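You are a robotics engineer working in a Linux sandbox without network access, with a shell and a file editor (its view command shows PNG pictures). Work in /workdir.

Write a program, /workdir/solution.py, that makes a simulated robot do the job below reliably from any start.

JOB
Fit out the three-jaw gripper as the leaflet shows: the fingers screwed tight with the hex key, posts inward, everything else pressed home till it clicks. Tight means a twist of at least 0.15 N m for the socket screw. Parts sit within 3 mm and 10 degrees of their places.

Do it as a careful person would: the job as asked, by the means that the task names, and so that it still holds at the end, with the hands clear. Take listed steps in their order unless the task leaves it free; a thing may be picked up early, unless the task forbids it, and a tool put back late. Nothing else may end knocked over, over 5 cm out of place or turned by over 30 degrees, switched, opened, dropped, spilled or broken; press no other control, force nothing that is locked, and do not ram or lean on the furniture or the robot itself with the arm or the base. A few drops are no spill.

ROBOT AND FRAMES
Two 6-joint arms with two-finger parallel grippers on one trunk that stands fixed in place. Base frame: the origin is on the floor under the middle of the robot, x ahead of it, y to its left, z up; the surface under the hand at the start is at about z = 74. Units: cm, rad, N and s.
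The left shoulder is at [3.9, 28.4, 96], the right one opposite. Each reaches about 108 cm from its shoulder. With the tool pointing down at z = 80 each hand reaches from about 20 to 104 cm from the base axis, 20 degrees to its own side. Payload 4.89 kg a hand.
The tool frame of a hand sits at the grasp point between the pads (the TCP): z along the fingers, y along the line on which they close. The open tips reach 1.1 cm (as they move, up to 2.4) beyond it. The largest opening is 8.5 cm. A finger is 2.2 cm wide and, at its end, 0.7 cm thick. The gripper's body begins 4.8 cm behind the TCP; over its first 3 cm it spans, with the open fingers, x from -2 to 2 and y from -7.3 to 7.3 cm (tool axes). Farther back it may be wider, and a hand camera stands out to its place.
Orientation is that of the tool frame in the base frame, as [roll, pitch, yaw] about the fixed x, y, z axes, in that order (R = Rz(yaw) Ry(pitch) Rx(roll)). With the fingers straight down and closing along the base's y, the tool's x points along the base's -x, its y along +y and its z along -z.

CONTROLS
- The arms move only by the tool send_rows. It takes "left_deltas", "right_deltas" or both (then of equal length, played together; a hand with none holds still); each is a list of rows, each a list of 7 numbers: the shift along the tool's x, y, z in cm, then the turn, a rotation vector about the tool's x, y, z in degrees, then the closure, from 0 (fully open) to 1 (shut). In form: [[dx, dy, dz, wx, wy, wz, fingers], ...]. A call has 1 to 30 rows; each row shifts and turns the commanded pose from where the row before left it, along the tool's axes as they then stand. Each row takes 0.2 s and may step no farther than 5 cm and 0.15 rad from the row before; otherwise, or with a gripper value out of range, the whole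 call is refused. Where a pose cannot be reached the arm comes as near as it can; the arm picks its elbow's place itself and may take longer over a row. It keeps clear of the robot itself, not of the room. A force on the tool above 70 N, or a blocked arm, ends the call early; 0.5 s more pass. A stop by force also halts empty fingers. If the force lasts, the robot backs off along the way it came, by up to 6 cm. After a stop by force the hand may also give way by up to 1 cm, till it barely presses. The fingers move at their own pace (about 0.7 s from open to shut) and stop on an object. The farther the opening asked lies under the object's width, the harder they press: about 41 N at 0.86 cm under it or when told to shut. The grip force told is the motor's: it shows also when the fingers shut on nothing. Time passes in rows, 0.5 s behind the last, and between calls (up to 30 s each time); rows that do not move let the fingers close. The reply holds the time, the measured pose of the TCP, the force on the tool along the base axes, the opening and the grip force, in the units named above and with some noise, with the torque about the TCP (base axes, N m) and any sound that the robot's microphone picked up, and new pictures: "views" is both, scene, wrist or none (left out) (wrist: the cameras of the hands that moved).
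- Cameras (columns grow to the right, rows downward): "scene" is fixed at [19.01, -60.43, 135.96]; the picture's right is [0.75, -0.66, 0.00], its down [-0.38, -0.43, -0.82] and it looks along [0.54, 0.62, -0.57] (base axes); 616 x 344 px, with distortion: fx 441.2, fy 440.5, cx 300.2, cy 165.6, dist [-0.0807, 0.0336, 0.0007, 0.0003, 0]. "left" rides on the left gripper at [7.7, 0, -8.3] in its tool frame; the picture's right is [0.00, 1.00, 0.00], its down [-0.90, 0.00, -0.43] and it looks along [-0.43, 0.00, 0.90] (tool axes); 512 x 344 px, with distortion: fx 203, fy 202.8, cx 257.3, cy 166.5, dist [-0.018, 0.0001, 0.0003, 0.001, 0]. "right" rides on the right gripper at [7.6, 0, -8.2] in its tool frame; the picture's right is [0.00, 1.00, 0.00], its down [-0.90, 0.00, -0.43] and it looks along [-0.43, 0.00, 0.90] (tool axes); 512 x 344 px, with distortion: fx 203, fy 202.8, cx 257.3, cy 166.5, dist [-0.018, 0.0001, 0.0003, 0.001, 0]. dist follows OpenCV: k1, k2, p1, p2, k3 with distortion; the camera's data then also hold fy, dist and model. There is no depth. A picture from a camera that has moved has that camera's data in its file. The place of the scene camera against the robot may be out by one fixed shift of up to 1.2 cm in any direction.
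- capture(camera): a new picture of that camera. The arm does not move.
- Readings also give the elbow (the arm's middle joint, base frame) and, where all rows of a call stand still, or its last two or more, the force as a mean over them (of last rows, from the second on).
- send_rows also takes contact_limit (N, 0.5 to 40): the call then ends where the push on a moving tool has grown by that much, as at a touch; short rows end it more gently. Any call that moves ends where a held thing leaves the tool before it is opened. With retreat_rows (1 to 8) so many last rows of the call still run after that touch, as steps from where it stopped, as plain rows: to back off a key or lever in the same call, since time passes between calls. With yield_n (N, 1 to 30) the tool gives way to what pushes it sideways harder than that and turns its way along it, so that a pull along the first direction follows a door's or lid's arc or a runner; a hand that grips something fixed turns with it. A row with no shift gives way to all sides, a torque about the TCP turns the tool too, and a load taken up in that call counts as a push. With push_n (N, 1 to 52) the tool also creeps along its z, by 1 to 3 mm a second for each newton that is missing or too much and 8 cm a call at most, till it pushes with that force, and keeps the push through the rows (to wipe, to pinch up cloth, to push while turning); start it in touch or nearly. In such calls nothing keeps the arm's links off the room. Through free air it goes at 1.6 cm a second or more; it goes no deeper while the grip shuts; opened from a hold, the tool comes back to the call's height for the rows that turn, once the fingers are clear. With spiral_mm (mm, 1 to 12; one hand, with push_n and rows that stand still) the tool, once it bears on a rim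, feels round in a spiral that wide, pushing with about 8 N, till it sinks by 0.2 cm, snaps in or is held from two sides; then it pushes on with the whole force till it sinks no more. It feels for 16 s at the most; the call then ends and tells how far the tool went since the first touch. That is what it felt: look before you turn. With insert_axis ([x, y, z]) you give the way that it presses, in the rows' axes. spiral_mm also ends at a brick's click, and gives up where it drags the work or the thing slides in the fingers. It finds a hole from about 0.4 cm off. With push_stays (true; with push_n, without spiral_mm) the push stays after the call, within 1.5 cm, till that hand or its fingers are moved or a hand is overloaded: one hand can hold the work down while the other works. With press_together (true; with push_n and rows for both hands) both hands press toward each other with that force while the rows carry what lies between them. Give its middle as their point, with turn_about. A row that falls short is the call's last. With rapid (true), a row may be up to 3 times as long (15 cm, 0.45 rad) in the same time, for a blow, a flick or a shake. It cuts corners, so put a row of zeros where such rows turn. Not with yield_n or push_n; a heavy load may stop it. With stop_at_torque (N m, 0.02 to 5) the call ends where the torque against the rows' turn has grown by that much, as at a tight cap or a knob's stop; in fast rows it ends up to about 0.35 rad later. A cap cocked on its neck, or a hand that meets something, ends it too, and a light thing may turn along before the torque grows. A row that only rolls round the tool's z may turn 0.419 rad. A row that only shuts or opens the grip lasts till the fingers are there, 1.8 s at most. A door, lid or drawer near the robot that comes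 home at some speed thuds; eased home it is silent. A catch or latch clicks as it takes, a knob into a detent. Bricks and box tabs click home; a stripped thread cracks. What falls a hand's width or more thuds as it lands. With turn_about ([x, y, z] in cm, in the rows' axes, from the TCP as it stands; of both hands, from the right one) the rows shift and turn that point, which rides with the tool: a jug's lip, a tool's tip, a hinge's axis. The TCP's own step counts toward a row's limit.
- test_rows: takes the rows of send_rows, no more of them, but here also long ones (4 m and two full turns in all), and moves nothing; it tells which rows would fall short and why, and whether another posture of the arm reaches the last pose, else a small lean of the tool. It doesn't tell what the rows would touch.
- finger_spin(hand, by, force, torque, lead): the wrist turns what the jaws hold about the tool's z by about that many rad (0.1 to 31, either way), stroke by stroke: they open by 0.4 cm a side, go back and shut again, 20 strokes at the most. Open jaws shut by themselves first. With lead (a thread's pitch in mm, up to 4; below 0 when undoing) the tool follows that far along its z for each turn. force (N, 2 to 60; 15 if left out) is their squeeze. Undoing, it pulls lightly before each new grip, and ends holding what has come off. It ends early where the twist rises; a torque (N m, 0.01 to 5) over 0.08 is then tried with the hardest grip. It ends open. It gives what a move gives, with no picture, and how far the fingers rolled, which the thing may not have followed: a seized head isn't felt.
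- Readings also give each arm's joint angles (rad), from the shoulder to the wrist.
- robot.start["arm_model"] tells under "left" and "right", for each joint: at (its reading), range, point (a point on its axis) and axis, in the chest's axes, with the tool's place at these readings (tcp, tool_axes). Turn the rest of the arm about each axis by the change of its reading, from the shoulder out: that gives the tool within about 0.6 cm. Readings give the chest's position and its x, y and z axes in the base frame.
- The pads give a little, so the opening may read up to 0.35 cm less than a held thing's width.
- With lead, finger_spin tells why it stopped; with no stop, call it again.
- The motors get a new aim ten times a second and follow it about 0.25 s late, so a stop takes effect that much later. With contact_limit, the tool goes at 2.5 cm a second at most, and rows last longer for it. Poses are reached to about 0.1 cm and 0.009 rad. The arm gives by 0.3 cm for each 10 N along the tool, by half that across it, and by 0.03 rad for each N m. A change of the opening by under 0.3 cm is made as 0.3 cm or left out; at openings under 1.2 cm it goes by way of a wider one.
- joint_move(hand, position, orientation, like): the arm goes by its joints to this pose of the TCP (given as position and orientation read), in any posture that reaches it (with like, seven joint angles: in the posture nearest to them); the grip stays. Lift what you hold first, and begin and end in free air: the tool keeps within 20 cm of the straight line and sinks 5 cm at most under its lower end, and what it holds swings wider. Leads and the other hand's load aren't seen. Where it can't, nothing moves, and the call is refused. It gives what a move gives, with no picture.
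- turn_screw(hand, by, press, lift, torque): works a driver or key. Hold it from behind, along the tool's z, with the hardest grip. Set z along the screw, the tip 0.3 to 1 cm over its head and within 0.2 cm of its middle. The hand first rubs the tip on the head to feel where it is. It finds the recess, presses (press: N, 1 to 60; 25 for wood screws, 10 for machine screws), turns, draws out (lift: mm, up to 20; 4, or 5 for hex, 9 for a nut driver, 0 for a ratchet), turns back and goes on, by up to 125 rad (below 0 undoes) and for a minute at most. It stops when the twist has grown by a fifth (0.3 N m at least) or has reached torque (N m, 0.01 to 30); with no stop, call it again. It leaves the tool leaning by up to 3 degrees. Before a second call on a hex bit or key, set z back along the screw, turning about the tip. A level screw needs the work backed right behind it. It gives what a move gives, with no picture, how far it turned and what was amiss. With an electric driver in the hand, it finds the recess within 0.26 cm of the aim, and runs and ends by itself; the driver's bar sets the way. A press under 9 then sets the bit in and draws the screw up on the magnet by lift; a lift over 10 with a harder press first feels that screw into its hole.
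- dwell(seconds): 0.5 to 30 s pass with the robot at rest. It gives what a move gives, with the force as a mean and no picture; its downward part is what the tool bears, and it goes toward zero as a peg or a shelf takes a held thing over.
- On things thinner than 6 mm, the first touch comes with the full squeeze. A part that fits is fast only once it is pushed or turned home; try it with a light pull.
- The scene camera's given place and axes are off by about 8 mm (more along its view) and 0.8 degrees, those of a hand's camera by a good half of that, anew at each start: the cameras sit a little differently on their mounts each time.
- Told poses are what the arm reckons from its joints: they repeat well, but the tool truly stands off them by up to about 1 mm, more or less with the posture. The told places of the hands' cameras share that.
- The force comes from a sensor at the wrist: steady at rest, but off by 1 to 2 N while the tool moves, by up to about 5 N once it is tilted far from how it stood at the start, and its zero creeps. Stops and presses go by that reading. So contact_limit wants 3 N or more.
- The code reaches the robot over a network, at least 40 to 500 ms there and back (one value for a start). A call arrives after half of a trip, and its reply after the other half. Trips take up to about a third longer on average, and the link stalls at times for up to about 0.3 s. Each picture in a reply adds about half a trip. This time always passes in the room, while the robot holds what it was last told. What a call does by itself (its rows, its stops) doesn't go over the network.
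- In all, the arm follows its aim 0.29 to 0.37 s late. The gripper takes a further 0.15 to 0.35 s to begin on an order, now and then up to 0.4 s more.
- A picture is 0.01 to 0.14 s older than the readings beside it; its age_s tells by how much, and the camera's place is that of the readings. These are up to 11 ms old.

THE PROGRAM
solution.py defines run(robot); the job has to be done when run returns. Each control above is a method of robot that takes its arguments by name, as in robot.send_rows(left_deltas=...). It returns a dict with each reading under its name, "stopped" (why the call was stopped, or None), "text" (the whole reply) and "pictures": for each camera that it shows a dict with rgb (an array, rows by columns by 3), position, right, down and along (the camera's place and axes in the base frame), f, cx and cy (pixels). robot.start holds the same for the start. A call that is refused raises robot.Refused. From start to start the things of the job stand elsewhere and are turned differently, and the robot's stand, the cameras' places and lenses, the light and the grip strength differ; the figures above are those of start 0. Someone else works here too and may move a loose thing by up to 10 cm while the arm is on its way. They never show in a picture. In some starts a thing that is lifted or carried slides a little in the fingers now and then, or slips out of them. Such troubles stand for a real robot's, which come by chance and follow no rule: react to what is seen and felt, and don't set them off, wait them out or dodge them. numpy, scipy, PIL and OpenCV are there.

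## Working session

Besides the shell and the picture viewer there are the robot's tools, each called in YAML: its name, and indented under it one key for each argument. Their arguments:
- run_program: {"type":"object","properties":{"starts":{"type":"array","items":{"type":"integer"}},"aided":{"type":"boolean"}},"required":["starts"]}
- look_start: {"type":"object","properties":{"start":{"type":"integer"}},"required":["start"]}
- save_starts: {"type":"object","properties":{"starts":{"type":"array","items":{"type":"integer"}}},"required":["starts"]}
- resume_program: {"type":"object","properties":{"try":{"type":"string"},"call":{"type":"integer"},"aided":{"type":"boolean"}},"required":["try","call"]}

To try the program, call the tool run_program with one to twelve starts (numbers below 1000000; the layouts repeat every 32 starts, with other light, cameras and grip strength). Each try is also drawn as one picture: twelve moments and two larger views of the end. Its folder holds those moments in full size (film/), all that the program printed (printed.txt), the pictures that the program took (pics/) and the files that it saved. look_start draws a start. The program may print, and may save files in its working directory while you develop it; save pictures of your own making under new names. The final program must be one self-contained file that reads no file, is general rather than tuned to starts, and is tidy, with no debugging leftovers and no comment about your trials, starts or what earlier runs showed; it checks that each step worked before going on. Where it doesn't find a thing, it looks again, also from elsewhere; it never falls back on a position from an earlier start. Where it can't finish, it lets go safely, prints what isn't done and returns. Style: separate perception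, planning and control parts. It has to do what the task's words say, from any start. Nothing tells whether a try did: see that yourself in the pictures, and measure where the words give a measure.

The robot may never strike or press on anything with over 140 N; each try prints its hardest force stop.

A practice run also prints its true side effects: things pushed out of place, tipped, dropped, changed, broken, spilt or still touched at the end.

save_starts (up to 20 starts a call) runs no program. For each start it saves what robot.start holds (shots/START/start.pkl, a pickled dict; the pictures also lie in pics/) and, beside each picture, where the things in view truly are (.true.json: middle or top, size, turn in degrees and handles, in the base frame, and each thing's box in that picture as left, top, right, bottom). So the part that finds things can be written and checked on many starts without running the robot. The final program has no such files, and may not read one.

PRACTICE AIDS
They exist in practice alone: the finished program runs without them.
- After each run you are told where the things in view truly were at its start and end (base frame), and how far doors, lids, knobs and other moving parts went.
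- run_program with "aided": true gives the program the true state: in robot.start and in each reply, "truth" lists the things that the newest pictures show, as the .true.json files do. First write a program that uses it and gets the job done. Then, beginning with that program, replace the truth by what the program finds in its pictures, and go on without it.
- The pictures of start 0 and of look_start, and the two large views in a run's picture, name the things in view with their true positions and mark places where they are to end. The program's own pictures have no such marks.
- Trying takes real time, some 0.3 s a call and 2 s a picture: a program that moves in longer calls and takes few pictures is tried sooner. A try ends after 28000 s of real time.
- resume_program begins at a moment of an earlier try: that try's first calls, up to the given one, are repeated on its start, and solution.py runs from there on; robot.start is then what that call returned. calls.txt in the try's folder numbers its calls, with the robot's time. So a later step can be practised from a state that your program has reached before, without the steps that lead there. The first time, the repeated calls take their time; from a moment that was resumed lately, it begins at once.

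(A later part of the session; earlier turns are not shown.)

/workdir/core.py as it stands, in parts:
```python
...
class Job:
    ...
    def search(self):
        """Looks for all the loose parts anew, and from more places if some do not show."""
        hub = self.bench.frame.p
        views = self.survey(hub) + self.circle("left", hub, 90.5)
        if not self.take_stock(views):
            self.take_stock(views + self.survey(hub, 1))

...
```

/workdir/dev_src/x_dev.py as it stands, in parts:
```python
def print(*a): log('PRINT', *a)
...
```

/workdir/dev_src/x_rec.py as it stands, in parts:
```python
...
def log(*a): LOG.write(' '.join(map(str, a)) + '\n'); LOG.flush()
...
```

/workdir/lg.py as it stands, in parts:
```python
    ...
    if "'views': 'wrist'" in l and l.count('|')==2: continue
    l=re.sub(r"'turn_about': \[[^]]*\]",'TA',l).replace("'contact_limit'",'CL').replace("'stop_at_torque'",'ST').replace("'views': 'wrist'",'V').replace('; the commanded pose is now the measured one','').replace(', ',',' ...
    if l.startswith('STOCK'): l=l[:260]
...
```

```bash
cd /workdir && sed -n 494,720p runs/025_start16/log.txt | sed -e "s/'turn_about': \[[^]]*\]/TA/; s/'contact_limit'/CL/; s/'stop_at_torque'/ST/; s/; the commanded pose is now the measured one//; s/, /,/g; s/  t=/ t/; s/{} //; s/'//g" | grep -v "force on the tool changed" | cut -c1-170
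```

```text
===== tighten
#351 t867.8 {views: wrist} | r[11] [50.82,-30.81,92.1] lean[0.1,-0.2] yaw26.0 F[0.8,0.1,0.4] Tz0.01 g3.48/0.0 PIC52 
TRUE sight same=True q=0.60 (0,0) head=0 key [ -1.8 -33.    5.5] err [-0.16 -0.07  0.  ] yaw 26.0 tilt 0
GRIP right key (0,0) ready True held [0.  0.  4.7] w 1.9 3.5
#352 t869.2 | r[2] [50.81,-30.93,89.09] lean[0.0,-0.1] yaw26.0 F[0.9,-0.2,0.0] Tz0.0 g3.48/0.0 
#353 t872.9 {CL: 4} | r[15] [50.82,-30.94,84.17] lean[0.1,-0.2] yaw26.0 F[0.4,0.2,0.3] Tz0.02 g3.48/0.0 
#354 t874.7 | r[1] [50.82,-30.93,84.17] lean[0.1,-0.2] yaw26.0 F[0.4,0.2,0.5] Tz0.02 g2.0/32.1 
#355 t876.2 | r[4] [50.8,-30.93,90.16] lean[0.1,-0.2] yaw26.0 F[0.8,-0.1,-0.7] Tz0.01 g2.0/31.4 
#356 t879.8 {views: wrist} | r[14] [60.04,-13.01,86.72] lean[0.4,-0.1] yaw15.7 F[0.4,0.2,-0.4] Tz0.01 g2.0/31.9 PIC53 
#357 t884.2 {CL: 4} | r[30] [60.06,-13.0,84.06] lean[0.2,-0.1] yaw15.7 F[0.3,0.6,0.8] Tz0.03 g2.0/31.5 
#358 t886.2 {CL: 35} | r[6] [60.2,-12.94,84.02] lean[0.2,-0.3] yaw15.4 F[-1.8,-0.5,23.0] Tz0.05 g2.0/31.6 
#359 t887.2 | r[1] [60.16,-12.98,84.03] lean[0.4,-0.6] yaw15.4 F[1.1,1.2,8.0] Tz0.01 g2.0/32.0 
PUSHED IN 0.41 0.04
#360 t888.3 | r[2] [60.04,-12.95,86.65] lean[0.2,-0.3] yaw15.4 F[0.2,0.3,-0.8] Tz-0.01 g2.0/31.7 
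TIP [-0.04,-0.01,10.07]
#361 t894.7 | r[28] [58.69,2.0,95.45] lean[-0.3,0.3] yaw194.2 F[0.2,0.0,-0.1] Tz0.01 g2.0/31.8 
#362 t897.4 {CL: 4} | r[15] [58.7,2.02,94.17] lean[-0.3,0.2] yaw194.7 F[0.6,0.5,0.7] Tz0.03 g2.0/32.0 
#363 t903.4 {TA,push_n: 4,ST: 0.1} | r[26] [58.59,1.96,93.65] lean[-0.5,0.2] yaw-113.8 F[-0.8,-1.8,1.9] Tz0.05 g2.0/31.9 
#364 t904.4 | r[1] [58.7,2.04,94.85] lean[0.0,0.1] yaw-113.3 F[0.3,-0.1,-1.1] Tz0.01 g2.0/31.8 
#365 t908.1 | r[15] [58.69,1.99,94.65] lean[0.2,0.2] yaw191.5 F[0.4,0.2,-0.5] Tz0.05 g2.0/31.1 
#366 t910.0 {CL: 4} | r[11] [58.67,1.98,94.09] lean[0.2,0.2] yaw191.5 F[0.2,0.2,1.7] Tz0.01 g2.0/31.6 
#367 t916.0 {TA,push_n: 4,ST: 0.1} | r[26] [58.6,1.98,93.54] lean[-0.5,0.4] yaw-113.7 F[-1.4,-2.4,3.9] Tz0.03 g2.0/31.7 
#368 t916.9 | r[1] [58.72,2.06,94.65] lean[0.0,0.3] yaw-113.8 F[0.3,0.2,-1.1] Tz0.01 g2.0/32.1 
#369 t920.8 | r[15] [58.55,2.06,94.5] lean[-0.2,-0.5] yaw191.4 F[0.8,0.2,-0.4] Tz-0.01 g2.0/31.7 
#370 t922.4 {CL: 4} | r[10] [58.66,2.05,94.03] lean[-0.1,-0.0] yaw191.4 F[0.4,0.1,0.8] Tz0.03 g2.0/31.5 
#371 t928.3 {TA,push_n: 4,ST: 0.1} | r[26] [58.62,1.96,93.55] lean[-0.4,0.3] yaw-113.4 F[-0.5,-1.7,2.0] Tz0.03 g2.0/32.0 
#372 t929.2 | r[1] [58.58,2.01,94.71] lean[-0.1,-0.2] yaw-113.5 F[0.2,0.4,-0.8] Tz0.01 g2.0/31.5 
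#373 t933.0 | r[15] [58.58,1.99,94.59] lean[0.2,0.0] yaw191.4 F[0.6,0.0,-0.5] Tz0.02 g2.0/31.6 
#374 t935.0 {CL: 4} | r[11] [58.62,2.02,93.93] lean[0.2,0.0] yaw191.9 F[-0.1,-0.2,1.2] Tz0.03 g2.0/31.5 
#375 t952.4 {push_n: 7,spiral_mm: 3} | r[4] [58.6,1.83,93.36] lean[0.4,1.7] yaw192.7 F[-2.3,0.1,6.0] Tz0.01 g2.0/32.0 
      >> the right tool went since the first touch: [0.0,-0.19,-0.57]
#376 t958.3 {TA,push_n: 4,ST: 0.1} | r[26] [58.7,1.83,93.24] lean[0.1,1.0] yaw-113.2 F[2.1,-1.8,2.8] Tz0.03 g2.0/31.6 
#377 t959.2 | r[1] [58.7,1.85,94.32] lean[0.7,1.4] yaw-113.4 F[0.4,1.0,-0.5] Tz0.02 g2.0/31.9 
#378 t963.0 | r[15] [58.25,1.91,94.12] lean[0.1,-0.3] yaw191.6 F[1.1,0.5,0.0] Tz-0.01 g2.0/31.6 
#379 t964.5 {CL: 4} | r[10] [58.21,1.88,93.75] lean[0.1,-0.3] yaw191.6 F[0.9,0.5,0.8] Tz0.03 g2.0/31.9 
#380 t970.5 {TA,push_n: 4,ST: 0.1} | r[26] [58.2,2.03,93.7] lean[-0.3,-0.2] yaw-113.6 F[0.3,0.3,3.2] Tz0.0 g2.0/31.2 
#381 t972.4 {CL: 35} | r[6] [58.27,2.09,93.7] lean[-0.3,-0.3] yaw-113.6 F[-2.3,-1.4,25.4] Tz0.0 g2.0/31.9 
#382 t973.4 | r[1] [58.28,2.05,93.7] lean[-0.1,-0.3] yaw-113.6 F[-0.5,0.9,13.3] Tz0.01 g2.0/32.0 
#383 t974.3 | r[1] [58.16,1.99,94.24] lean[-0.3,-0.2] yaw-113.4 F[0.8,0.1,-0.1] Tz0.03 g2.0/31.6 
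#384 t978.1 | r[15] [58.32,1.83,94.74] lean[0.2,0.2] yaw191.4 F[0.6,0.6,-0.7] Tz0.0 g2.0/32.1 
#385 t980.4 {CL: 4} | r[13] [58.34,1.85,93.7] lean[0.2,0.2] yaw191.4 F[0.5,0.5,0.9] Tz0.01 g2.0/32.0 
#386 t986.3 {TA,push_n: 4,ST: 0.1} | r[26] [58.31,1.87,93.66] lean[0.3,-0.1] yaw-113.4 F[0.8,0.0,3.4] Tz-0.01 g2.0/31.5 
#387 t988.2 {CL: 35} | r[6] [58.36,1.91,93.62] lean[0.3,0.0] yaw-113.6 F[-1.9,-1.8,23.3] Tz-0.01 g2.0/31.7 
#388 t989.2 | r[1] [58.34,1.91,93.63] lean[0.2,-0.2] yaw-113.6 F[0.2,-0.9,11.5] Tz0.0 g2.0/31.8 
PUSHED IN 0.42 0.04
#389 t990.1 | r[1] [58.3,1.9,94.26] lean[0.3,-0.0] yaw-113.3 F[0.6,-0.1,-0.6] Tz-0.01 g2.0/31.9 
#390 t993.9 | r[15] [58.31,1.91,94.62] lean[0.1,0.1] yaw191.6 F[0.8,0.1,-0.8] Tz0.01 g2.0/31.6 
#391 t996.3 {CL: 4} | r[13] [58.33,1.92,93.65] lean[0.1,0.1] yaw191.5 F[0.8,0.2,1.2] Tz0.03 g2.0/31.5 
#392 t1002.2 {TA,push_n: 4,ST: 0.1} | r[26] [58.24,2.01,93.6] lean[0.1,-0.1] yaw-113.6 F[0.9,1.6,3.7] Tz0.02 g2.0/31.7 
#393 t1004.0 {CL: 35} | r[5] [58.26,1.98,93.58] lean[0.2,-0.2] yaw-113.9 F[-1.1,-0.2,23.9] Tz0.02 g2.0/31.9 
#394 t1004.9 | r[1] [58.27,2.0,93.59] lean[0.1,-0.1] yaw-113.9 F[-0.7,0.1,11.8] Tz0.01 g2.0/31.7 
PUSHED IN 0.36 0.02
#395 t1005.9 | r[1] [58.24,1.94,94.26] lean[-0.0,-0.1] yaw-113.6 F[0.1,0.1,-0.4] Tz0.01 g2.0/31.5 
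#396 t1009.6 | r[15] [58.26,1.91,94.58] lean[-0.3,0.0] yaw191.3 F[0.9,0.6,-0.4] Tz-0.01 g2.0/31.6 
#397 t1012.0 {CL: 4} | r[12] [58.28,1.95,93.61] lean[-0.3,0.1] yaw191.2 F[0.3,0.8,0.4] Tz0.02 g2.0/31.6 
#398 t1017.9 {TA,push_n: 4,ST: 0.1} | r[26] [58.32,1.91,93.56] lean[-0.1,0.3] yaw-113.5 F[0.1,0.7,3.2] Tz0.04 g2.0/32.2 
#399 t1019.7 {CL: 35} | r[5] [58.31,1.93,93.55] lean[-0.2,0.1] yaw-113.6 F[-1.3,-0.5,21.5] Tz0.03 g2.0/32.4 
#400 t1020.6 | r[1] [58.3,1.94,93.56] lean[-0.2,0.1] yaw-113.6 F[0.8,0.2,8.9] Tz0.02 g2.0/32.0 
PUSHED IN 0.32 0.01
#401 t1021.6 | r[1] [58.28,1.92,94.23] lean[-0.2,0.3] yaw-113.3 F[0.1,0.4,-1.0] Tz0.0 g2.0/31.3 
#402 t1025.3 | r[15] [58.34,1.87,94.61] lean[-0.2,0.1] yaw191.3 F[0.1,0.7,-0.8] Tz-0.01 g2.0/31.6 
#403 t1027.8 {CL: 4} | r[12] [58.36,1.91,93.56] lean[-0.2,0.1] yaw191.3 F[0.3,0.1,0.8] Tz0.03 g2.0/32.0 
#404 t1033.8 {TA,push_n: 4,ST: 0.1} | r[26] [58.25,1.87,93.53] lean[0.1,-0.1] yaw-113.6 F[1.1,1.7,3.8] Tz0.03 g2.0/31.6 
#405 t1035.5 {CL: 35} | r[5] [58.28,1.93,93.52] lean[-0.1,0.0] yaw-113.7 F[-1.6,-0.7,19.6] Tz0.03 g2.0/31.8 
#406 t1036.5 | r[1] [58.28,1.93,93.53] lean[-0.1,-0.0] yaw-113.7 F[-0.2,0.1,9.8] Tz0.02 g2.0/31.7 
PUSHED IN 0.29 0.01
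#407 t1037.5 | r[1] [58.27,1.92,94.29] lean[-0.0,-0.0] yaw-113.4 F[0.5,0.4,-1.0] Tz0.02 g2.0/32.3 
#408 t1041.2 | r[15] [58.27,1.89,94.55] lean[-0.0,-0.1] yaw191.4 F[0.6,0.3,-0.4] Tz0.0 g2.0/32.0 
#409 t1043.7 {CL: 4} | r[12] [58.26,1.89,93.52] lean[0.0,-0.2] yaw191.4 F[0.7,0.4,1.2] Tz0.03 g2.0/32.4 
#410 t1057.2 {push_n: 7,spiral_mm: 3} | r[4] [58.54,2.21,93.0] lean[-1.7,1.6] yaw191.8 F[0.3,0.5,0.8] Tz0.01 g2.0/32.3 
      >> the right tool went since the first touch: [0.3,0.34,-0.53] / stopped in row 4 (right hand): it sank and bears again,or is held from two sides
#411 t1063.1 {TA,push_n: 4,ST: 0.1} | r[26] [58.67,2.23,92.89] lean[-1.1,0.7] yaw-113.5 F[4.5,2.4,4.1] Tz0.02 g2.0/30.9 
#412 t1064.1 | r[1] [58.58,2.35,93.88] lean[-1.9,1.8] yaw-113.3 F[0.2,0.2,-0.8] Tz0.02 g2.0/32.1 
#413 t1067.8 | r[15] [58.18,1.89,93.91] lean[0.3,-0.1] yaw191.8 F[0.9,0.7,-0.2] Tz0.01 g2.0/32.0 
#414 t1069.7 {CL: 4} | r[11] [58.19,1.9,93.38] lean[0.2,0.0] yaw191.8 F[0.8,0.8,1.1] Tz0.01 g2.0/31.4 
#415 t1075.8 {TA,push_n: 4,ST: 0.1} | r[26] [58.14,1.99,93.33] lean[-0.1,-0.2] yaw-113.7 F[0.6,0.4,3.2] Tz0.0 g2.0/31.9 
#416 t1077.7 {CL: 35} | r[6] [58.24,2.01,93.32] lean[-0.2,-0.3] yaw-113.8 F[-1.4,-1.1,23.7] Tz-0.01 g2.0/31.7 
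#417 t1078.7 | r[1] [58.22,2.01,93.33] lean[-0.1,-0.5] yaw-113.8 F[0.2,-0.3,11.6] Tz-0.02 g2.0/31.6 
PUSHED IN 0.44 0.01
#418 t1079.6 | r[1] [58.08,2.02,93.93] lean[0.0,-0.2] yaw-113.5 F[0.6,0.3,-0.7] Tz0.0 g2.0/31.1 
#419 t1083.4 | r[15] [58.31,1.84,94.36] lean[0.3,0.1] yaw191.4 F[0.3,0.5,-0.2] Tz0.0 g2.0/32.1 
#420 t1085.3 {CL: 4} | r[13] [58.28,1.85,93.79] lean[0.3,0.1] yaw191.5 F[0.4,0.3,1.0] Tz0.01 g2.0/32.1 
#421 t1091.3 {TA,push_n: 4,ST: 0.1} | r[26] [58.25,1.92,93.76] lean[0.2,0.0] yaw-113.0 F[0.8,0.6,2.8] Tz0.03 g2.0/31.6 
#422 t1093.7 {CL: 35} | r[8] [58.35,2.06,93.63] lean[0.7,-0.4] yaw-113.2 F[0.2,1.2,29.9] Tz0.03 g2.0/32.0 
#423 t1094.6 | r[1] [58.34,2.02,93.64] lean[0.9,-0.5] yaw-113.2 F[1.4,2.5,18.9] Tz0.02 g2.0/31.6 
PUSHED IN 0.87 0.13
#424 t1095.6 | r[1] [58.22,1.97,93.92] lean[0.2,-0.0] yaw-113.0 F[0.5,0.6,-0.6] Tz0.02 g2.0/31.8 
#425 t1099.3 | r[15] [58.28,1.79,94.64] lean[0.1,0.1] yaw191.9 F[0.8,0.3,-1.2] Tz0.0 g2.0/31.4 
#426 t1101.7 {CL: 4} | r[15] [58.24,1.92,93.65] lean[0.1,0.1] yaw191.9 F[0.6,0.6,0.9] Tz-0.01 g2.0/31.4 
#427 t1108.1 {TA,push_n: 4,ST: 0.1} | r[26] [58.27,1.91,93.64] lean[0.2,0.3] yaw-113.6 F[-0.6,0.4,3.5] Tz0.03 g2.0/32.1 
#428 t1110.2 {CL: 35} | r[7] [58.35,2.0,93.59] lean[0.5,0.1] yaw-113.6 F[-1.2,0.9,28.7] Tz0.0 g2.0/31.9 
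#429 t1111.2 | r[1] [58.31,2.02,93.6] lean[0.4,-0.1] yaw-113.7 F[0.5,1.5,17.6] Tz0.0 g2.0/31.9 
PUSHED IN 0.75 0.05
#430 t1112.1 | r[1] [58.24,1.92,93.94] lean[0.0,0.3] yaw-113.4 F[0.2,0.8,-0.8] Tz0.01 g2.0/31.9 
#431 t1115.8 | r[15] [58.21,1.9,94.65] lean[0.1,-0.3] yaw191.5 F[0.9,0.3,-1.2] Tz-0.01 g2.0/31.2 
#432 t1118.2 {CL: 4} | r[15] [58.16,1.91,93.62] lean[0.1,-0.3] yaw191.5 F[0.9,0.2,0.7] Tz0.03 g2.0/32.0 
#433 t1122.5 {TA,push_n: 4,ST: 0.1} | r[26] [58.18,1.96,93.31] lean[0.6,-0.0] yaw-11.6 F[0.8,0.3,-0.6] Tz0.02 g2.0/32.2 
      >> stopped in row 20 (right hand): the torque grew by the amount asked
#434 t1123.7 {TA} | r[2] [58.14,1.97,93.39] lean[0.5,-0.1] yaw-13.7 F[0.9,0.6,-0.3] Tz0.01 g2.0/31.5 
#435 t1124.9 {TA} | r[2] [58.15,1.98,93.35] lean[0.6,-0.2] yaw-17.1 F[0.5,1.0,-0.1] Tz0.02 g2.0/31.9 
#436 t1126.0 {TA} | r[2] [58.15,1.99,93.34] lean[0.6,-0.1] yaw-19.7 F[0.5,0.7,0.1] Tz0.03 g2.0/31.6 
#437 t1127.2 {TA} | r[2] [58.17,1.99,93.34] lean[0.7,-0.1] yaw-22.6 F[1.2,2.3,0.4] Tz0.34 g2.0/31.8 
#438 t1128.5 {TA} | r[3] [58.16,1.95,93.38] lean[0.7,-0.1] yaw-17.3 F[0.4,0.3,-0.4] Tz0.03 g2.0/31.7 
#439 t1129.7 | r[2] [58.15,1.89,96.35] lean[0.7,0.1] yaw-16.8 F[0.6,0.7,-1.0] Tz0.01 g2.0/31.7 
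#440 capture t=None {camera: right} PIC54 
      >> taken
TRUE tight screw [ 6.1 -0.   8.7] err [0.   0.01 0.8 ] yaw -104.0 tilt 0
===== tighten
#441 t1136.6 | r[30] [49.39,7.2,97.55] lean[0.0,0.0] yaw203.0 F[0.9,0.9,-0.5] Tz0.02 g2.0/32.0 
#442 t1137.7 | r[2] [49.44,7.21,95.44] lean[0.0,0.0] yaw203.0 F[0.5,0.5,0.6] Tz0.04 g2.0/31.4 
#443 t1140.3 {CL: 4} | r[15] [49.41,7.24,94.34] lean[0.0,0.0] yaw203.0 F[0.2,0.9,1.6] Tz0.02 g2.0/31.8 
#444 t1146.2 {TA,push_n: 4,ST: 0.1} | r[26] [49.33,7.27,94.26] lean[-0.3,-0.1] yaw-105.4 F[0.3,0.9,3.3] Tz0.04 g2.0/31.5 
#445 t1148.4 {CL: 35} | r[7] [49.44,7.39,94.2] lean[0.0,-0.3] yaw-105.5 F[-0.4,1.4,27.3] Tz0.01 g2.0/31.7 
#446 t1149.3 | r[1] [49.45,7.38,94.21] lean[0.2,-0.4] yaw-105.5 F[0.0,3.1,15.1] Tz0.0 g2.0/31.5 
PUSHED IN 0.64 0.06
#447 t1150.2 | r[1] [49.34,7.24,94.66] lean[-0.3,-0.1] yaw-105.2 F[0.0,0.6,-0.7] Tz0.0 g2.0/32.2 
#448 t1154.0 | r[15] [49.45,7.25,95.21] lean[0.3,-0.1] yaw199.8 F[0.4,0.6,-0.6] Tz0.01 g2.0/31.9 
#449 t1156.4 {CL: 4} | r[14] [49.47,7.28,94.2] lean[0.3,-0.1] yaw200.2 F[0.5,0.5,1.2] Tz0.01 g2.0/31.7 
#450 t1162.3 {TA,push_n: 4,ST: 0.1} | r[26] [49.42,7.31,94.15] lean[0.1,-0.2] yaw-105.4 F[1.7,1.1,2.9] Tz0.01 g2.0/31.5 
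#451 t1164.3 {CL: 35} | r[6] [49.47,7.48,94.08] lean[0.2,-0.3] yaw-105.4 F[-0.3,1.6,25.1] Tz0.01 g2.0/31.8 
#452 t1165.2 | r[1] [49.47,7.42,94.11] lean[0.6,-0.3] yaw-105.4 F[0.6,3.2,13.0] Tz0.01 g2.0/31.6 
PUSHED IN 0.53 0.07
#453 t1166.2 | r[1] [49.42,7.3,94.62] lean[0.0,0.1] yaw-105.1 F[0.1,0.7,-1.0] Tz-0.01 g2.0/31.5 
#454 t1169.9 | r[15] [49.44,7.32,95.09] lean[-0.0,-0.1] yaw199.7 F[0.3,1.3,-0.9] Tz0.01 g2.0/31.7 
#455 t1171.5 {CL: 4} | r[13] [49.43,7.31,94.6] lean[-0.0,-0.1] yaw199.6 F[0.1,1.1,0.6] Tz0.02 g2.0/32.1 
#456 t1177.5 {TA,push_n: 4,ST: 0.1} | r[26] [49.47,7.33,94.56] lean[0.1,-0.1] yaw-105.5 F[0.9,0.3,3.4] Tz0.03 g2.0/31.8 
#457 t1179.9 {CL: 35} | r[8] [49.53,7.56,94.34] lean[0.8,-0.7] yaw-105.6 F[0.3,3.2,29.8] Tz0.01 g2.0/31.8 
#458 t1180.8 | r[1] [49.54,7.51,94.35] lean[1.0,-0.5] yaw-105.6 F[0.8,4.6,16.2] Tz0.01 g2.0/31.7 
PUSHED IN 0.94 0.22
#459 t1181.8 | r[1] [49.37,7.3,94.68] lean[0.1,0.0] yaw-105.3 F[0.2,0.7,-0.5] Tz-0.01 g2.0/32.0 
#460 t1185.6 | r[15] [49.44,7.25,95.41] lean[-0.1,-0.0] yaw199.7 F[-0.2,0.7,-0.8] Tz0.02 g2.0/31.8 
#461 t1189.6 {CL: 4} | r[15] [49.41,7.24,93.01] lean[-0.1,0.1] yaw199.7 F[0.0,0.9,1.3] Tz0.02 g2.0/31.7 
#462 t1201.2 {push_n: 7,spiral_mm: 3} | r[4] [48.93,6.78,86.81] lean[-1.4,2.1] yaw199.7 F[-0.2,1.1,1.5] Tz0.03 g2.0/31.8 
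      >> the right tool went since the first touch: [-0.48,-0.48,-6.2] / stopped in row 4 (right hand): it sank and bears again,or is held from two sides
#463 t1202.7 {TA,push_n: 4,ST: 0.1} | r[26] [48.9,6.82,86.85] lean[-1.7,2.4] yaw161.9 F[0.1,1.9,1.2] Tz0.04 g2.0/32.5 
      >> stopped in row 5 (right hand): the torque grew by the amount asked
#464 t1203.9 {TA} | r[2] [48.82,6.85,86.87] lean[-1.4,2.2] yaw160.2 F[1.1,3.6,0.4] Tz0.12 g2.0/31.9 
#465 t1205.0 {TA} | r[2] [48.8,6.88,86.87] lean[-1.5,2.4] yaw157.5 F[0.5,4.1,2.4] Tz0.31 g2.0/32.7 
#466 t1206.4 {TA} | r[3] [48.85,6.73,86.85] lean[-1.5,2.3] yaw163.0 F[0.5,2.2,0.5] Tz0.05 g2.0/32.1 
#467 t1207.5 | r[2] [48.92,6.79,89.79] lean[-1.5,2.3] yaw163.0 F[0.3,1.4,-1.0] Tz0.0 g2.0/31.4 
#468 capture t=None {camera: right} PIC55 
      >> taken
TRUE tight screw [-3.   5.3  8.7] err [-0.07 -0.03  0.2 ] yaw -45.0 tilt 0
===== tighten
#469 t1210.6 | r[11] [49.48,-3.31,95.45] lean[-0.1,0.1] yaw194.1 F[0.2,1.0,-0.1] Tz0.03 g2.0/32.0 
#470 t1214.3 {CL: 4} | r[15] [49.5,-3.29,93.02] lean[-0.1,0.1] yaw194.1 F[-0.1,0.9,4.0] Tz0.04 g2.0/31.5 
#471 t1218.1 {TA,push_n: 4,ST: 0.1} | r[26] [48.98,-3.14,92.28] lean[0.7,2.0] yaw59.6 F[-1.2,2.0,0.6] Tz0.06 g2.04/31.6 
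      >> stopped in row 12 (right hand): the torque grew by the amount asked
#472 t1219.2 {TA} | r[2] [49.01,-3.09,92.26] lean[0.8,2.5] yaw57.2 F[-3.0,2.8,1.1] Tz0.06 g2.04/31.6 
#473 t1220.3 {TA} | r[2] [48.92,-3.05,92.24] lean[0.8,2.4] yaw54.3 F[-3.7,2.9,1.1] Tz0.1 g2.04/31.7 
#474 t1221.5 {TA} | r[2] [48.91,-3.04,92.24] lean[1.0,2.7] yaw51.2 F[-4.5,3.5,1.0] Tz0.08 g2.04/32.2 
#475 t1222.6 {TA} | r[2] [48.88,-3.0,92.24] lean[1.1,2.9] yaw48.1 F[-4.9,4.3,0.3] Tz0.12 g2.04/31.7 
#476 t1223.8 {TA} | r[2] [48.88,-3.01,92.27] lean[1.3,3.1] yaw45.3 F[-6.0,4.8,1.1] Tz0.15 g2.04/31.8 
#477 t1224.9 {TA} | r[2] [48.84,-2.99,92.27] lean[1.5,3.1] yaw42.2 F[-6.3,5.0,0.8] Tz0.13 g2.04/31.9 
#478 t1226.1 {TA} | r[2] [48.83,-2.96,92.28] lean[1.5,3.0] yaw39.5 F[-6.7,6.2,1.2] Tz0.12 g2.04/31.5 
#479 t1227.2 {TA} | r[2] [48.8,-2.93,92.27] lean[1.5,3.0] yaw36.4 F[-7.4,5.9,1.3] Tz0.14 g2.07/31.7 
#480 t1228.4 {TA} | r[2] [48.77,-2.92,92.27] lean[1.7,3.1] yaw33.3 F[-6.4,7.1,0.6] Tz0.14 g2.07/31.8 
#481 t1229.5 {TA} | r[2] [48.77,-2.91,92.28] lean[1.8,3.0] yaw30.2 F[-6.5,7.4,0.7] Tz0.15 g2.07/32.1 
#482 t1230.5 | r[1] [49.07,-3.2,93.52] lean[0.5,1.7] yaw29.9 F[0.4,1.0,-0.3] Tz0.02 g2.0/31.9 
#483 t1232.6 | r[7] [49.39,-3.2,93.24] lean[-0.1,0.2] yaw154.7 F[-0.1,0.8,-0.5] Tz0.01 g2.0/31.8 
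#484 t1234.0 {CL: 4} | r[10] [49.49,-3.28,93.09] lean[-0.1,0.2] yaw155.2 F[0.4,1.3,0.9] Tz0.0 g2.0/32.2 
#485 t1236.8 {TA,push_n: 4,ST: 0.1} | r[23] [49.08,-3.21,92.68] lean[0.8,1.9] yaw64.9 F[-0.7,1.8,0.0] Tz0.03 g2.04/31.8 
      >> stopped in row 9 (right hand): the torque grew by the amount asked
#486 t1237.9 {TA} | r[2] [49.05,-3.2,92.66] lean[1.1,2.2] yaw62.4 F[-1.7,1.6,0.7] Tz0.04 g2.04/32.1 
#487 t1239.0 {TA} | r[2] [49.03,-3.2,92.65] lean[1.2,2.5] yaw59.5 F[-2.9,3.2,0.0] Tz0.07 g2.04/31.7 
#488 t1240.2 {TA} | r[2] [48.96,-3.15,92.65] lean[1.2,2.4] yaw56.2 F[-3.7,2.7,0.4] Tz0.09 g2.04/31.4 
#489 t1241.3 {TA} | r[2] [48.96,-3.11,92.65] lean[1.2,2.7] yaw53.4 F[-4.3,3.1,0.6] Tz0.13 g2.04/32.4 
#490 t1242.5 {TA} | r[2] [48.94,-3.12,92.65] lean[1.4,3.0] yaw50.5 F[-4.9,4.2,0.7] Tz0.1 g2.04/31.9 
#491 t1243.6 {TA} | r[2] [48.86,-3.14,92.66] lean[1.6,2.9] yaw47.5 F[-5.0,4.6,0.5] Tz0.13 g2.04/31.4 
#492 t1244.8 {TA} | r[2] [48.84,-3.11,92.67] lean[1.6,2.9] yaw44.4 F[-6.0,5.3,0.6] Tz0.14 g2.04/32.1 
#493 t1246.0 {TA} | r[2] [48.87,-3.09,92.68] lean[1.7,3.1] yaw41.3 F[-6.8,5.4,0.8] Tz0.13 g2.04/32.1 
#494 t1247.1 {TA} | r[2] [48.9,-3.11,92.68] lean[1.9,3.3] yaw38.4 F[-6.8,6.2,0.2] Tz0.14 g2.07/31.8 
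#495 t1248.2 {TA} | r[2] [48.93,-2.98,92.69] lean[1.6,3.4] yaw35.4 F[-6.9,6.4,1.1] Tz0.12 g2.07/31.8 
#496 t1250.0 {CL: 35} | r[5] [48.92,-3.01,91.9] lean[1.4,3.3] yaw35.4 F[-7.7,4.3,7.2] Tz0.13 g2.07/31.8 
#497 t1251.0 | r[1] [48.94,-3.03,92.14] lean[1.3,3.2] yaw35.5 F[-6.0,5.1,-2.5] Tz0.11 g2.07/32.1 
PUSHED IN 0.4 0.79
#498 t1251.9 | r[1] [49.16,-3.22,93.47] lean[0.6,2.0] yaw35.1 F[0.0,0.6,-0.8] Tz0.01 g2.0/32.4 
#499 t1254.2 | r[7] [49.35,-3.36,92.98] lean[0.4,-0.1] yaw159.9 F[-0.9,2.0,0.2] Tz0.03 g2.0/31.9 
#500 t1256.5 {CL: 4} | r[11] [49.31,-3.32,91.92] lean[0.3,-0.0] yaw159.9 F[-1.0,1.5,1.0] Tz0.03 g2.0/31.6 
#501 t1259.2 {TA,push_n: 4,ST: 0.1} | r[23] [49.01,-3.32,91.86] lean[0.8,1.4] yaw76.3 F[-0.7,1.5,0.6] Tz0.04 g2.04/31.2 
      >> stopped in row 8 (right hand): the torque grew by the amount asked
#502 t1260.4 {TA} | r[2] [48.98,-3.31,91.86] lean[0.8,1.4] yaw74.0 F[-1.7,1.1,0.0] Tz0.03 g2.04/32.7 
#503 t1261.5 {TA} | r[2] [49.03,-3.3,91.86] lean[1.1,1.9] yaw71.1 F[-3.2,1.6,-0.2] Tz0.04 g2.04/31.8 
#504 t1262.7 {TA} | r[2] [48.98,-3.27,91.88] lean[1.1,1.6] yaw68.1 F[-3.0,3.1,0.5] Tz0.06 g2.04/31.9 
#505 t1263.9 {TA} | r[2] [48.92,-3.25,91.91] lean[0.8,1.7] yaw65.0 F[-4.0,2.8,0.2] Tz0.08 g2.04/31.9 
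#506 t1265.1 {TA} | r[2] [48.9,-3.21,91.91] lean[0.7,1.9] yaw62.0 F[-4.7,2.9,0.1] Tz0.07 g2.04/31.5 
#507 t1266.2 {TA} | r[2] [48.9,-3.21,91.91] lean[0.9,2.1] yaw59.1 F[-5.2,3.2,0.3] Tz0.12 g2.04/31.7 
#508 t1267.4 {TA} | r[2] [48.87,-3.22,91.91] lean[1.2,2.3] yaw56.3 F[-5.4,4.2,0.6] Tz0.11 g2.04/31.9 
#509 t1268.5 {TA} | r[2] [48.82,-3.17,91.92] lean[1.2,2.4] yaw53.2 F[-6.2,4.5,0.4] Tz0.12 g2.04/31.2 
#510 t1269.7 {TA} | r[2] [48.8,-3.14,91.92] lean[1.3,2.5] yaw50.2 F[-6.7,4.8,0.2] Tz0.12 g2.04/31.7 
#511 t1270.8 {TA} | r[2] [48.77,-3.14,91.92] lean[1.5,2.4] yaw47.1 F[-7.1,6.0,0.4] Tz0.12 g2.04/31.3 
#512 t1271.8 | r[1] [48.84,-3.15,92.98] lean[1.2,2.3] yaw46.9 F[-5.3,4.4,-2.8] Tz0.11 g2.04/31.5 
#513 t1273.9 | r[7] [49.58,-3.42,93.01] lean[-0.8,-0.1] yaw172.1 F[-3.7,1.8,0.4] Tz0.02 g2.0/31.7 
#514 t1276.2 {CL: 4} | r[11] [49.46,-3.43,91.91] lean[-0.0,-0.9] yaw172.0 F[-1.6,2.1,1.3] Tz0.02 g2.0/31.8 
#515 t1278.3 {TA,push_n: 4,ST: 0.1} | r[24] [49.41,-3.53,91.8] lean[-0.3,0.0] yaw103.9 F[-0.4,1.8,0.0] Tz0.06 g2.04/31.6 
      >> stopped in row 7 (right hand): the torque grew by the amount asked
#516 t1279.5 {TA} | r[2] [49.35,-3.51,91.78] lean[-0.5,-0.0] yaw101.8 F[-1.1,1.4,0.7] Tz0.02 g2.0/32.1 
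#517 t1280.6 {TA} | r[2] [49.33,-3.51,91.79] lean[-0.3,0.3] yaw98.8 F[-2.3,1.5,0.2] Tz0.07 g2.0/32.0 
#518 t1281.7 {TA} | r[2] [49.31,-3.5,91.79] lean[-0.4,0.7] yaw95.6 F[-3.8,1.7,0.8] Tz0.08 g2.0/32.3 
#519 t1283.1 {TA} | r[2] [49.27,-3.47,91.8] lean[-0.3,0.6] yaw92.8 F[-4.6,1.7,0.7] Tz0.09 g2.0/32.0 
#520 t1284.2 {TA} | r[2] [49.23,-3.44,91.8] lean[-0.2,0.8] yaw90.0 F[-5.1,1.7,1.0] Tz0.13 g2.0/31.9 
#521 t1285.4 {TA} | r[2] [49.2,-3.46,91.81] lean[-0.1,1.0] yaw86.9 F[-5.6,1.9,0.6] Tz0.14 g2.0/32.2 
#522 t1286.5 {TA} | r[2] [49.19,-3.52,91.8] lean[0.4,1.3] yaw83.9 F[-7.3,3.7,0.6] Tz0.14 g2.04/32.4 
#523 t1287.7 {TA} | r[2] [49.11,-3.46,91.81] lean[0.1,1.1] yaw81.1 F[-7.3,2.3,1.6] Tz0.15 g2.04/31.5 
#524 t1288.8 {TA} | r[2] [49.16,-3.46,91.82] lean[-0.0,1.6] yaw77.8 F[-8.1,2.8,0.9] Tz0.15 g2.04/31.6 
```

```bash
cd /workdir && grep -l "turn_screw" runs/*/log.txt runs/*/calls.txt 2>/dev/null; grep -h -A1 "turn_screw" runs/*/log.txt | cut -c1-420 | head -70; sed -n '/def take_key/,/# ---- The whole/p' src_v1/e_job.py
```

```text
runs/010_start27/calls.txt
    def take_key(self, place):
        """Gets the key into a hand that can turn this screw; tells which hand."""
        if self.held and not self.planner.turns_screw(self.key_grip.hand, place):
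            self.put_key_back()
        if not self.held:
            key = first(part for part in self.bench.parts if part.kind is KEY)
            if not (key and self.grasp(key, lambda part: self.planner.key_grip(part, place))):
                raise Failed("the key cannot be taken")
        return self.key_grip.hand

    def gauge_key(self, hand):
        """Where the key's tip now is in the tool frame: its reach by touching the table, the rest by sight."""
        hands, tip = self.hands, self.key_grip.held @ KEY_TIP
        pose = self.planner.gauge_pose(hand, tip[2])
        view = hands.look({hand: hands.way_to(hand, pose.shifted(3 * UP))})[0]
        self.check_hold(hand)
        if not hands.touch(hand, pose.shifted(-2 * UP), 4, 0.17):
            raise Failed("the key does not reach the table")
        tip[2] = hands.pose(hand).p[2] - TABLE + 0.05
        hands.back_off(hand, 3)
        seen = find_key_tip(view, tip[2])
        return tip if seen is None else seen

    def draw_tight(self, hand, tip, zero):
        """Turns on in small steps until the screw holds the twist, then eases off; tells whether it did."""
        hands = self.hands
        for _ in range(10):
            hands.roll(hand, 3, tip, pace=1.5)
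            if hands.twist(hand) - zero > TIGHT:
                hands.roll(hand, -6, tip, pace=2)
                return True
        return False

    def tighten(self, place):
        """Drives a screw home in strokes, lifting the key and going back by whole flats, and draws it tight."""
        hands, hand = self.hands, self.take_key(place)
        tip = self.gauge_key(hand)
        head = self.bench.fixtures[hand] @ place @ (UP * SCREW.half_length)
        farthest, end = free_yaw(hand, head) + vec(166, -142)
        yaw, heights = farthest, []

        def over(lift):
            return Pose(head + lift * UP, tool(yaw)) @ Pose(-tip)

        hands.travel(hand, over(0.8))
        zero = hands.twist(hand)
        for stroke in range(24):
            self.check_hold(hand)
            hands.touch(hand, over(min(heights, default=0) - 0.7), 4, 0.17)
            if stroke and stroke % 3 == 0 and min(heights[-3:]) > min(heights[:-3], default=0) - 0.12:
                hands.push(hand, 7, spiral_mm=3)
                head[:2] = (hands.pose(hand) @ tip)[:2]
            stopped = hands.roll(hand, yaw - end, tip, push_n=4, stop_at_torque=0.1)
            heights.append((hands.pose(hand) @ tip - head)[2])
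            if stopped and self.draw_tight(hand, tip, zero):
                hands.back_off(hand, 3)
                if heights[-1] > -SCREW_TRAVEL:
                    raise Failed("the screw binds before it is home")
                return
            hands.back_off(hand, 1.2)
            lean, yaw = lean_and_yaw(hand, hands.aim[hand])
            yaw = farthest - (farthest - yaw - 5) % 60
            hands.go({hand: [Pose(hands.aim[hand].p, turn(lean) @ tool(yaw)), over(heights[-1] + 1)]})
        raise Failed("the screw does not get tight")

    def put_key_back(self):
        """Stands the key in its holder, which is looked for first."""
        if not self.held:
            return
        hands, bench, grip = self.hands, self.bench, self.key_grip
        hand, key = grip.hand, grip.part
        tip = self.gauge_key(hand)
        look = Look(hands.look({hand: hands.way_to(hand, grip.pose @ Pose([-7, 0, -12]))})[0], bench)
        holder = first(find_parts([look], bench, {HOLDER: 1}))
        if holder and 0.6 < norm((holder.pose.p - key.pose.p)[:2]) < 12:
            key.pose.p[:2] = holder.pose.p[:2]
        home = Pose(key.pose @ KEY_TIP, grip.pose.R) @ Pose(-tip)

        def height():
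            return hands.pose(hand).p[2] - home.p[2]

        hands.travel(hand, home.shifted(5 * UP))
        self.check_hold(hand)
        hands.touch(hand, home.shifted(-0.2 * UP), 4, 0.25)
        if height() > 0.5:
            hands.push(hand, 6)
        if height() > 3.5:
            hands.push(hand, 8, spiral_mm=6)
        if height() > 1:
            raise Failed("the key did not go into its holder")
        hands.set_gap(hand, grip.opening)
        del self.held[hand]
        bench.parts.append(key)
        hands.back_off(hand, 8)

    # ---- The whole
```

```bash
cd /workdir && grep -n -i "turn_screw" -B3 -A3 runs/010_start27/calls.txt | cut -c1-300; ls runs/010_start27; grep -n -i "screw" runs/010_start27/printed.txt | cut -c1-600 | head -30; grep -l "turn_screw" dev_src/* *.py
```

```text
62-62 136.3 s send_rows
63-63 139.0 s send_rows
64-64 142.1 s send_rows
65:65 205.3 s turn_screw
66-66 205.6 s capture
calls.txt
data.pkl
film
film.png
log.txt
pics
printed.txt
solution.py
```

```bash
cd /workdir && cat > tg.py <<'E'
import sys,re,glob
# tg.py run starts : compact tightening trace
for st in sys.argv[2:]:
    L=open(f'runs/{sys.argv[1]}_start{st}/log.txt').read().split('\n'); on=False; o=[]
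    for i,l in enumerate(L):
        if l.startswith('====='):
            if 'tighten' in l: on=True; o.append('\n  T')
            elif 'recover' not in l: on=False
        if not on: continue
        if l.startswith('TIP'): o.append(l.replace(' ',''))
        elif l.startswith('PUSHED'): o.append('PI('+l[10:]+')')
        elif l.startswith('TRUE tight'): o.append('TRUE'+l[l.index('err'):l.index('yaw')])
        elif l.startswith('PRINT'): o.append('!!'+l[15:45])
        elif l.startswith('#') and ('stop_at_torque' in l or 'spiral' in l):
            m=re.search(r'\| .\[\d+\] \[([^]]*)\]',l); p=[float(x) for x in m.group(1).split(',')]
            o.append(('S' if 'spiral' in l else '')+f'{p[2]-83:.2f}'+('*' if 'torque grew' in L[i+1] else ''))
    print(st,' '.join(o))
E
python3 tg.py 025 0 6 7 11 21 28 29 30; python3 tg.py 023 0 2 4 6 7 8 9 12 16 18 19 20
```

```text
0 
  T TIP[-0.04,-0.02,9.84] 10.36 10.26 10.14 10.04 9.95 10.53 10.44 10.41* TRUEerr [0.   0.03 0.8 ]  
  T 11.04 PI(0.65 0.01) 10.92 10.84 PI(0.45 0.02) S10.98 10.87 PI(0.48 0.02) 11.03 PI(0.64 0.25) 10.70 PI(0.31 0.01) S10.62 10.50 10.65 PI(0.26 0.23) 11.22* !!the screw binds before it is h PI(1.47 0.16) TIP[0.12,0.02,11.01] 
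  T TIP[0.38,0.01,9.8] 9.66* TRUEerr [ 0.04 -0.    0.8 ]  
  T 10.40 10.22 10.10 10.36 PI(0.26 0.01) 10.23 10.14 S10.09 9.99 9.96* TRUEerr [-0.04  0.03  0.8 ] 
6 
  T TIP[-0.2,0.03,9.81] 10.35 10.23 10.12 10.01 9.90 9.80 9.71 9.66* TRUEerr [-0.06 -0.01  0.8 ]  
  T 10.31 10.20 10.11 10.00 9.90 9.76 9.68 9.66* TRUEerr [-0.12 -0.04  0.8 ]  
  T 10.35 10.22 10.11 10.00 9.91 9.81 9.70 9.66* TRUEerr [-0.1  -0.01  0.8 ] 
7 
  T TIP[-0.06,0.02,9.86] 10.48 10.28 10.16 10.06 9.96 9.86 9.74 9.71* TRUEerr [-0.01 -0.04  0.8 ]  
  T 10.58 10.27 10.16 10.47 PI(0.31 0.02) 10.64 PI(0.48 0.26) 10.30 S10.21 10.09 10.04* TRUEerr [-0.06 -0.06  0.8 ]  
  T 10.74 PI(0.33 0.09) 10.58 10.47 S10.42 10.29 10.83 PI(0.54 0.12) 11.02 PI(0.73 0.22) S10.69 10.69 PI(0.4 0.47) 10.67 PI(0.45 0.02) 10.48 PI(0.26 0.02) S10.36 10.46 10.15* TRUEerr [-0.05 -0.03  0.8 ] 
11 
  T TIP[-0.1,0.05,9.85] 10.37 10.26 10.89 PI(0.63 0.08) 10.95 PI(0.69 0.21) 10.64 PI(0.38 0.03) 10.63 PI(0.37 0.11) S10.42 10.32 10.25* !!the screw binds before it is h PI(0.71 0.13) TIP[-0.06,-0.02,10.28] 
  T TIP[0.34,0.02,9.81] 9.74* TRUEerr [-0.02  0.03  0.8 ]  
  T 10.31 10.19 10.09 10.00 9.90 9.80 9.70 9.85* TRUEerr [-0.07  0.    0.8 ]  
  T 10.31 10.21 10.11 9.99 9.89 9.79 9.69 10.11* TRUEerr [-0.06  0.04  0.8 ] 
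21 
  T TIP[-0.16,-0.01,9.81] 10.30 10.96 PI(0.66 0.05) 10.44 S10.43 10.32 10.47 10.10 10.06 10.33 PI(0.27 0.02) 10.43 PI(0.37 0.02) S10.52 10.52* TRUEerr [-0.01  0.05  0.8 ]  
  T 11.63 PI(1.27 0.38) 11.18 PI(0.82 0.06) 10.81 PI(0.45 0.03) S10.77 10.65 PI(0.29 0.03) 10.54 10.43 S10.40 10.30 10.73 PI(0.43 0.01) 10.21* !!the screw binds before it is h PI(0.68 0.06) TIP[-0.22,-0.02,10.32] 
  T TIP[-0.12,0.03,9.79] 9.62* TRUEerr [0.03 0.03 0.8 ]  
  T 10.29 10.47 10.40 S10.35 10.26 10.17 11.03 PI(0.86 0.07) S10.42 10.31 10.78 PI(0.61 0.04) 10.74 PI(0.57 0.01) S10.60 10.30* !!the screw binds before it is h PI(0.66 0.05) TIP[-0.22,-0.07,10.31] 
  T TIP[-0.16,0.01,9.86] 9.82* TRUEerr [-0.06  0.06  0.8 ] 
28 
  T TIP[-0.12,0.07,9.84] 10.39 10.31 10.17 10.07 9.95 9.87 9.76 9.90* TRUEerr [-0.03  0.09  0.8 ]  
  T 10.45 10.28 10.17 10.32 10.20 9.96 9.83 9.76 9.96* TRUEerr [0.   0.04 0.8 ]  
  T 10.52 10.27 10.34 S10.16 10.07 10.39 PI(0.32 0.04) 10.41 PI(0.34 0.03) 10.26 10.18 10.24 S10.09 9.86* TRUEerr [-0.06  0.07  0.8 ] 
29 
  T TIP[-0.06,0.0,9.82] 10.36 10.24 10.12 10.03 9.93 9.84 9.70 9.69* TRUEerr [0.01 0.04 0.8 ]  
  T 10.34 10.23 10.15 10.02 9.92 9.82 9.73 9.67* TRUEerr [-0.06 -0.    0.8 ]  
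  T 10.34 10.23 10.15 10.03 10.50 PI(0.47 0.06) 10.57 PI(0.54 0.22) 10.30 PI(0.27 0.05) 10.22* TRUEerr [-0.03  0.03  0.8 ] 
30 
  T TIP[-0.12,-0.07,9.87] 10.48 10.36 10.36 S10.44 10.34 10.24 10.13 10.04 9.97* TRUEerr [0.04 0.02 0.8 ]  
  T 10.68 PI(0.26 0.05) 10.54 10.44 S10.75 10.64 10.99 PI(0.57 0.12) 11.05 PI(0.63 0.26) S10.73 10.64 11.71 PI(1.29 0.6) 10.79* !!the screw binds before it is h PI(1.04 0.44) TIP[-0.08,-0.09,10.3] 
  T TIP[0.18,-0.09,9.78] 9.84* TRUEerr [-0.02 -0.02  0.8 ]  
  T 10.50 10.73 PI(0.4 0.24) 10.68 PI(0.35 0.26) S10.34 10.25 10.25 10.52 PI(0.27 0.15) S10.29 10.20 10.59 PI(0.38 0.03) 10.49* !!the screw binds before it is h PI(0.95 0.34) TIP[0.16,-0.07,10.31] 
  T !!a move was stopped (stopped in 
  T TIP[-0.08,-0.01,9.36] 9.41* TRUEerr [0.   0.02 0.8 ] 
0 
2 
  T TIP[-0.140.039.72] 10.24 10.15 10.03 9.92 9.83 9.72 9.62 9.61* TRUEerr [-0.05 -0.02  0.8 ]  
  T TIP[-0.14-0.019.73] 10.39 10.14 10.02 9.91 9.82 9.73 9.63 9.59* TRUEerr [-0.09 -0.04  0.8 ]  
  T TIP[-0.16-0.029.73] 10.22 10.13 10.03 9.95 9.81 9.74 9.62 9.58* TRUEerr [-0.1 -0.   0.8] 
4 
  T TIP[-0.140.029.81] 10.34 10.24 10.13 10.04 9.92 9.82 9.70 9.68* TRUEerr [0.07 0.05 0.8 ]  
  T TIP[-0.14-0.019.81] 10.34 10.23 10.14 10.01 9.92 9.83 9.70 9.66* TRUEerr [0.  0.  0.8]  
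  T TIP[-0.14-0.019.81] 10.34 10.24 10.11 10.04 9.91 9.81 9.71 9.66* TRUEerr [0.04 0.04 0.8 ] 
6 
7 
  T TIP[-0.10.9.79] 10.33 10.22 10.11 10.55 10.46 10.36 S10.25 10.15 10.19* !!the screw binds before it is h 
  T TIP[0.180.039.77] 9.81* TRUEerr [-0.   -0.02  0.8 ]  
  T TIP[0.20.029.77] 10.93 10.80 10.68 10.60 11.03 10.97 S10.84 10.74 11.15 10.85* !!the screw binds before it is h 
  T TIP[-0.020.059.79] 9.85* TRUEerr [-0.06 -0.05  0.8 ]  
  T TIP[-0.020.029.78] 10.98 10.86 10.76 11.24 11.15 11.05 S10.95 10.83 11.29 11.10* !!the screw binds before it is h 
  T TIP[-4.000e-021.000e-021.008e+01] 10.11* TRUEerr [-0.05 -0.02  0.8 ] 
8 
  T TIP[-0.040.069.75] 10.26 10.17 10.02 9.95 10.41 10.78 S10.67 10.57 10.50* !!the screw binds before it is h 
  T TIP[-1.200e-011.000e-021.013e+01] 10.15* TRUEerr [-0.01  0.01  0.8 ]  
  T TIP[-1.400e-011.000e-021.014e+01] 10.66 10.55 11.00 11.30 10.84 10.75 S10.70 10.57 10.93 10.93 S10.36 10.35* TRUEerr [-0.06 -0.02  0.8 ]  
  T TIP[1.800e-01-1.000e-021.049e+01] 11.02 10.90 10.80 10.69 10.60 10.50 10.38 10.36* TRUEerr [-0.05  0.02  0.8 ] 
9 
12 
  T TIP[-0.020.079.79] 10.32 10.21 10.11 10.00 10.14 9.82 9.70 9.66* TRUEerr [-0.03  0.05  0.8 ]  
  T TIP[-0.02-0.9.82] 10.31 10.21 10.09 10.00 9.90 9.78 9.69 9.68* TRUEerr [-0.09  0.01  0.8 ]  
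  T TIP[-0.02-0.9.81] 10.31 10.21 10.11 9.98 9.89 9.77 9.67 9.66* TRUEerr [-0.06  0.04  0.8 ] 
16 
  T TIP[-0.10.049.78] 10.29 10.67 10.57 10.59 10.40 10.32 S10.19 10.09 10.11 10.97* !!the screw binds before it is h 
  T TIP[0.1-0.19.78] 9.90* TRUEerr [-0.01 -0.01  0.8 ]  
  T TIP[0.1-0.059.76] 10.35 10.17 10.93 10.86 10.78 10.60 S10.49 10.38 10.35 10.44* !!the screw binds before it is h 
  T !!the key cannot be taken 
  T !!the key cannot be taken
18 
  T TIP[-0.240.019.79] 10.30 10.18 10.08 9.97 9.86 9.76 9.63 9.66* TRUEerr [ 0.04 -0.07  0.8 ]  
  T TIP[-0.24-0.9.78] 10.28 10.16 10.09 9.97 9.86 9.75 9.66 9.65* TRUEerr [-0.01 -0.09  0.8 ]  
  T TIP[-0.24-0.9.79] 10.28 10.19 10.09 10.01 9.87 9.79 9.66 9.63* TRUEerr [-0.01 -0.06  0.8 ] 
19 
  T TIP[-0.160.039.85] 10.53 10.28 10.19 10.06 9.97 9.87 9.76 9.73* TRUEerr [0.01 0.04 0.8 ]  
  T TIP[-0.18-0.9.84] 10.82 10.45 10.24 10.12 10.01 9.91 9.80 9.73* TRUEerr [-0.04  0.01  0.8 ]  
  T TIP[-0.16-0.9.86] 10.49 10.28 10.15 10.05 9.96 9.85 9.75 9.76* TRUEerr [-0.03  0.04  0.8 ] 
20 
  T TIP[-0.120.039.75] 10.27 10.15 10.05 9.93 9.84 9.75 9.64 9.58* TRUEerr [0.03 0.06 0.8 ]  
  T TIP[-0.12-0.039.77] 10.38 10.14 10.06 9.95 9.89 9.78 9.66 9.60* TRUEerr [-0.02  0.03  0.8 ]  
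  T TIP[-0.12-0.029.76] 10.26 10.17 10.05 9.95 9.85 9.76 9.63 9.64* TRUEerr [-0.01  0.07  0.8 ] 
```

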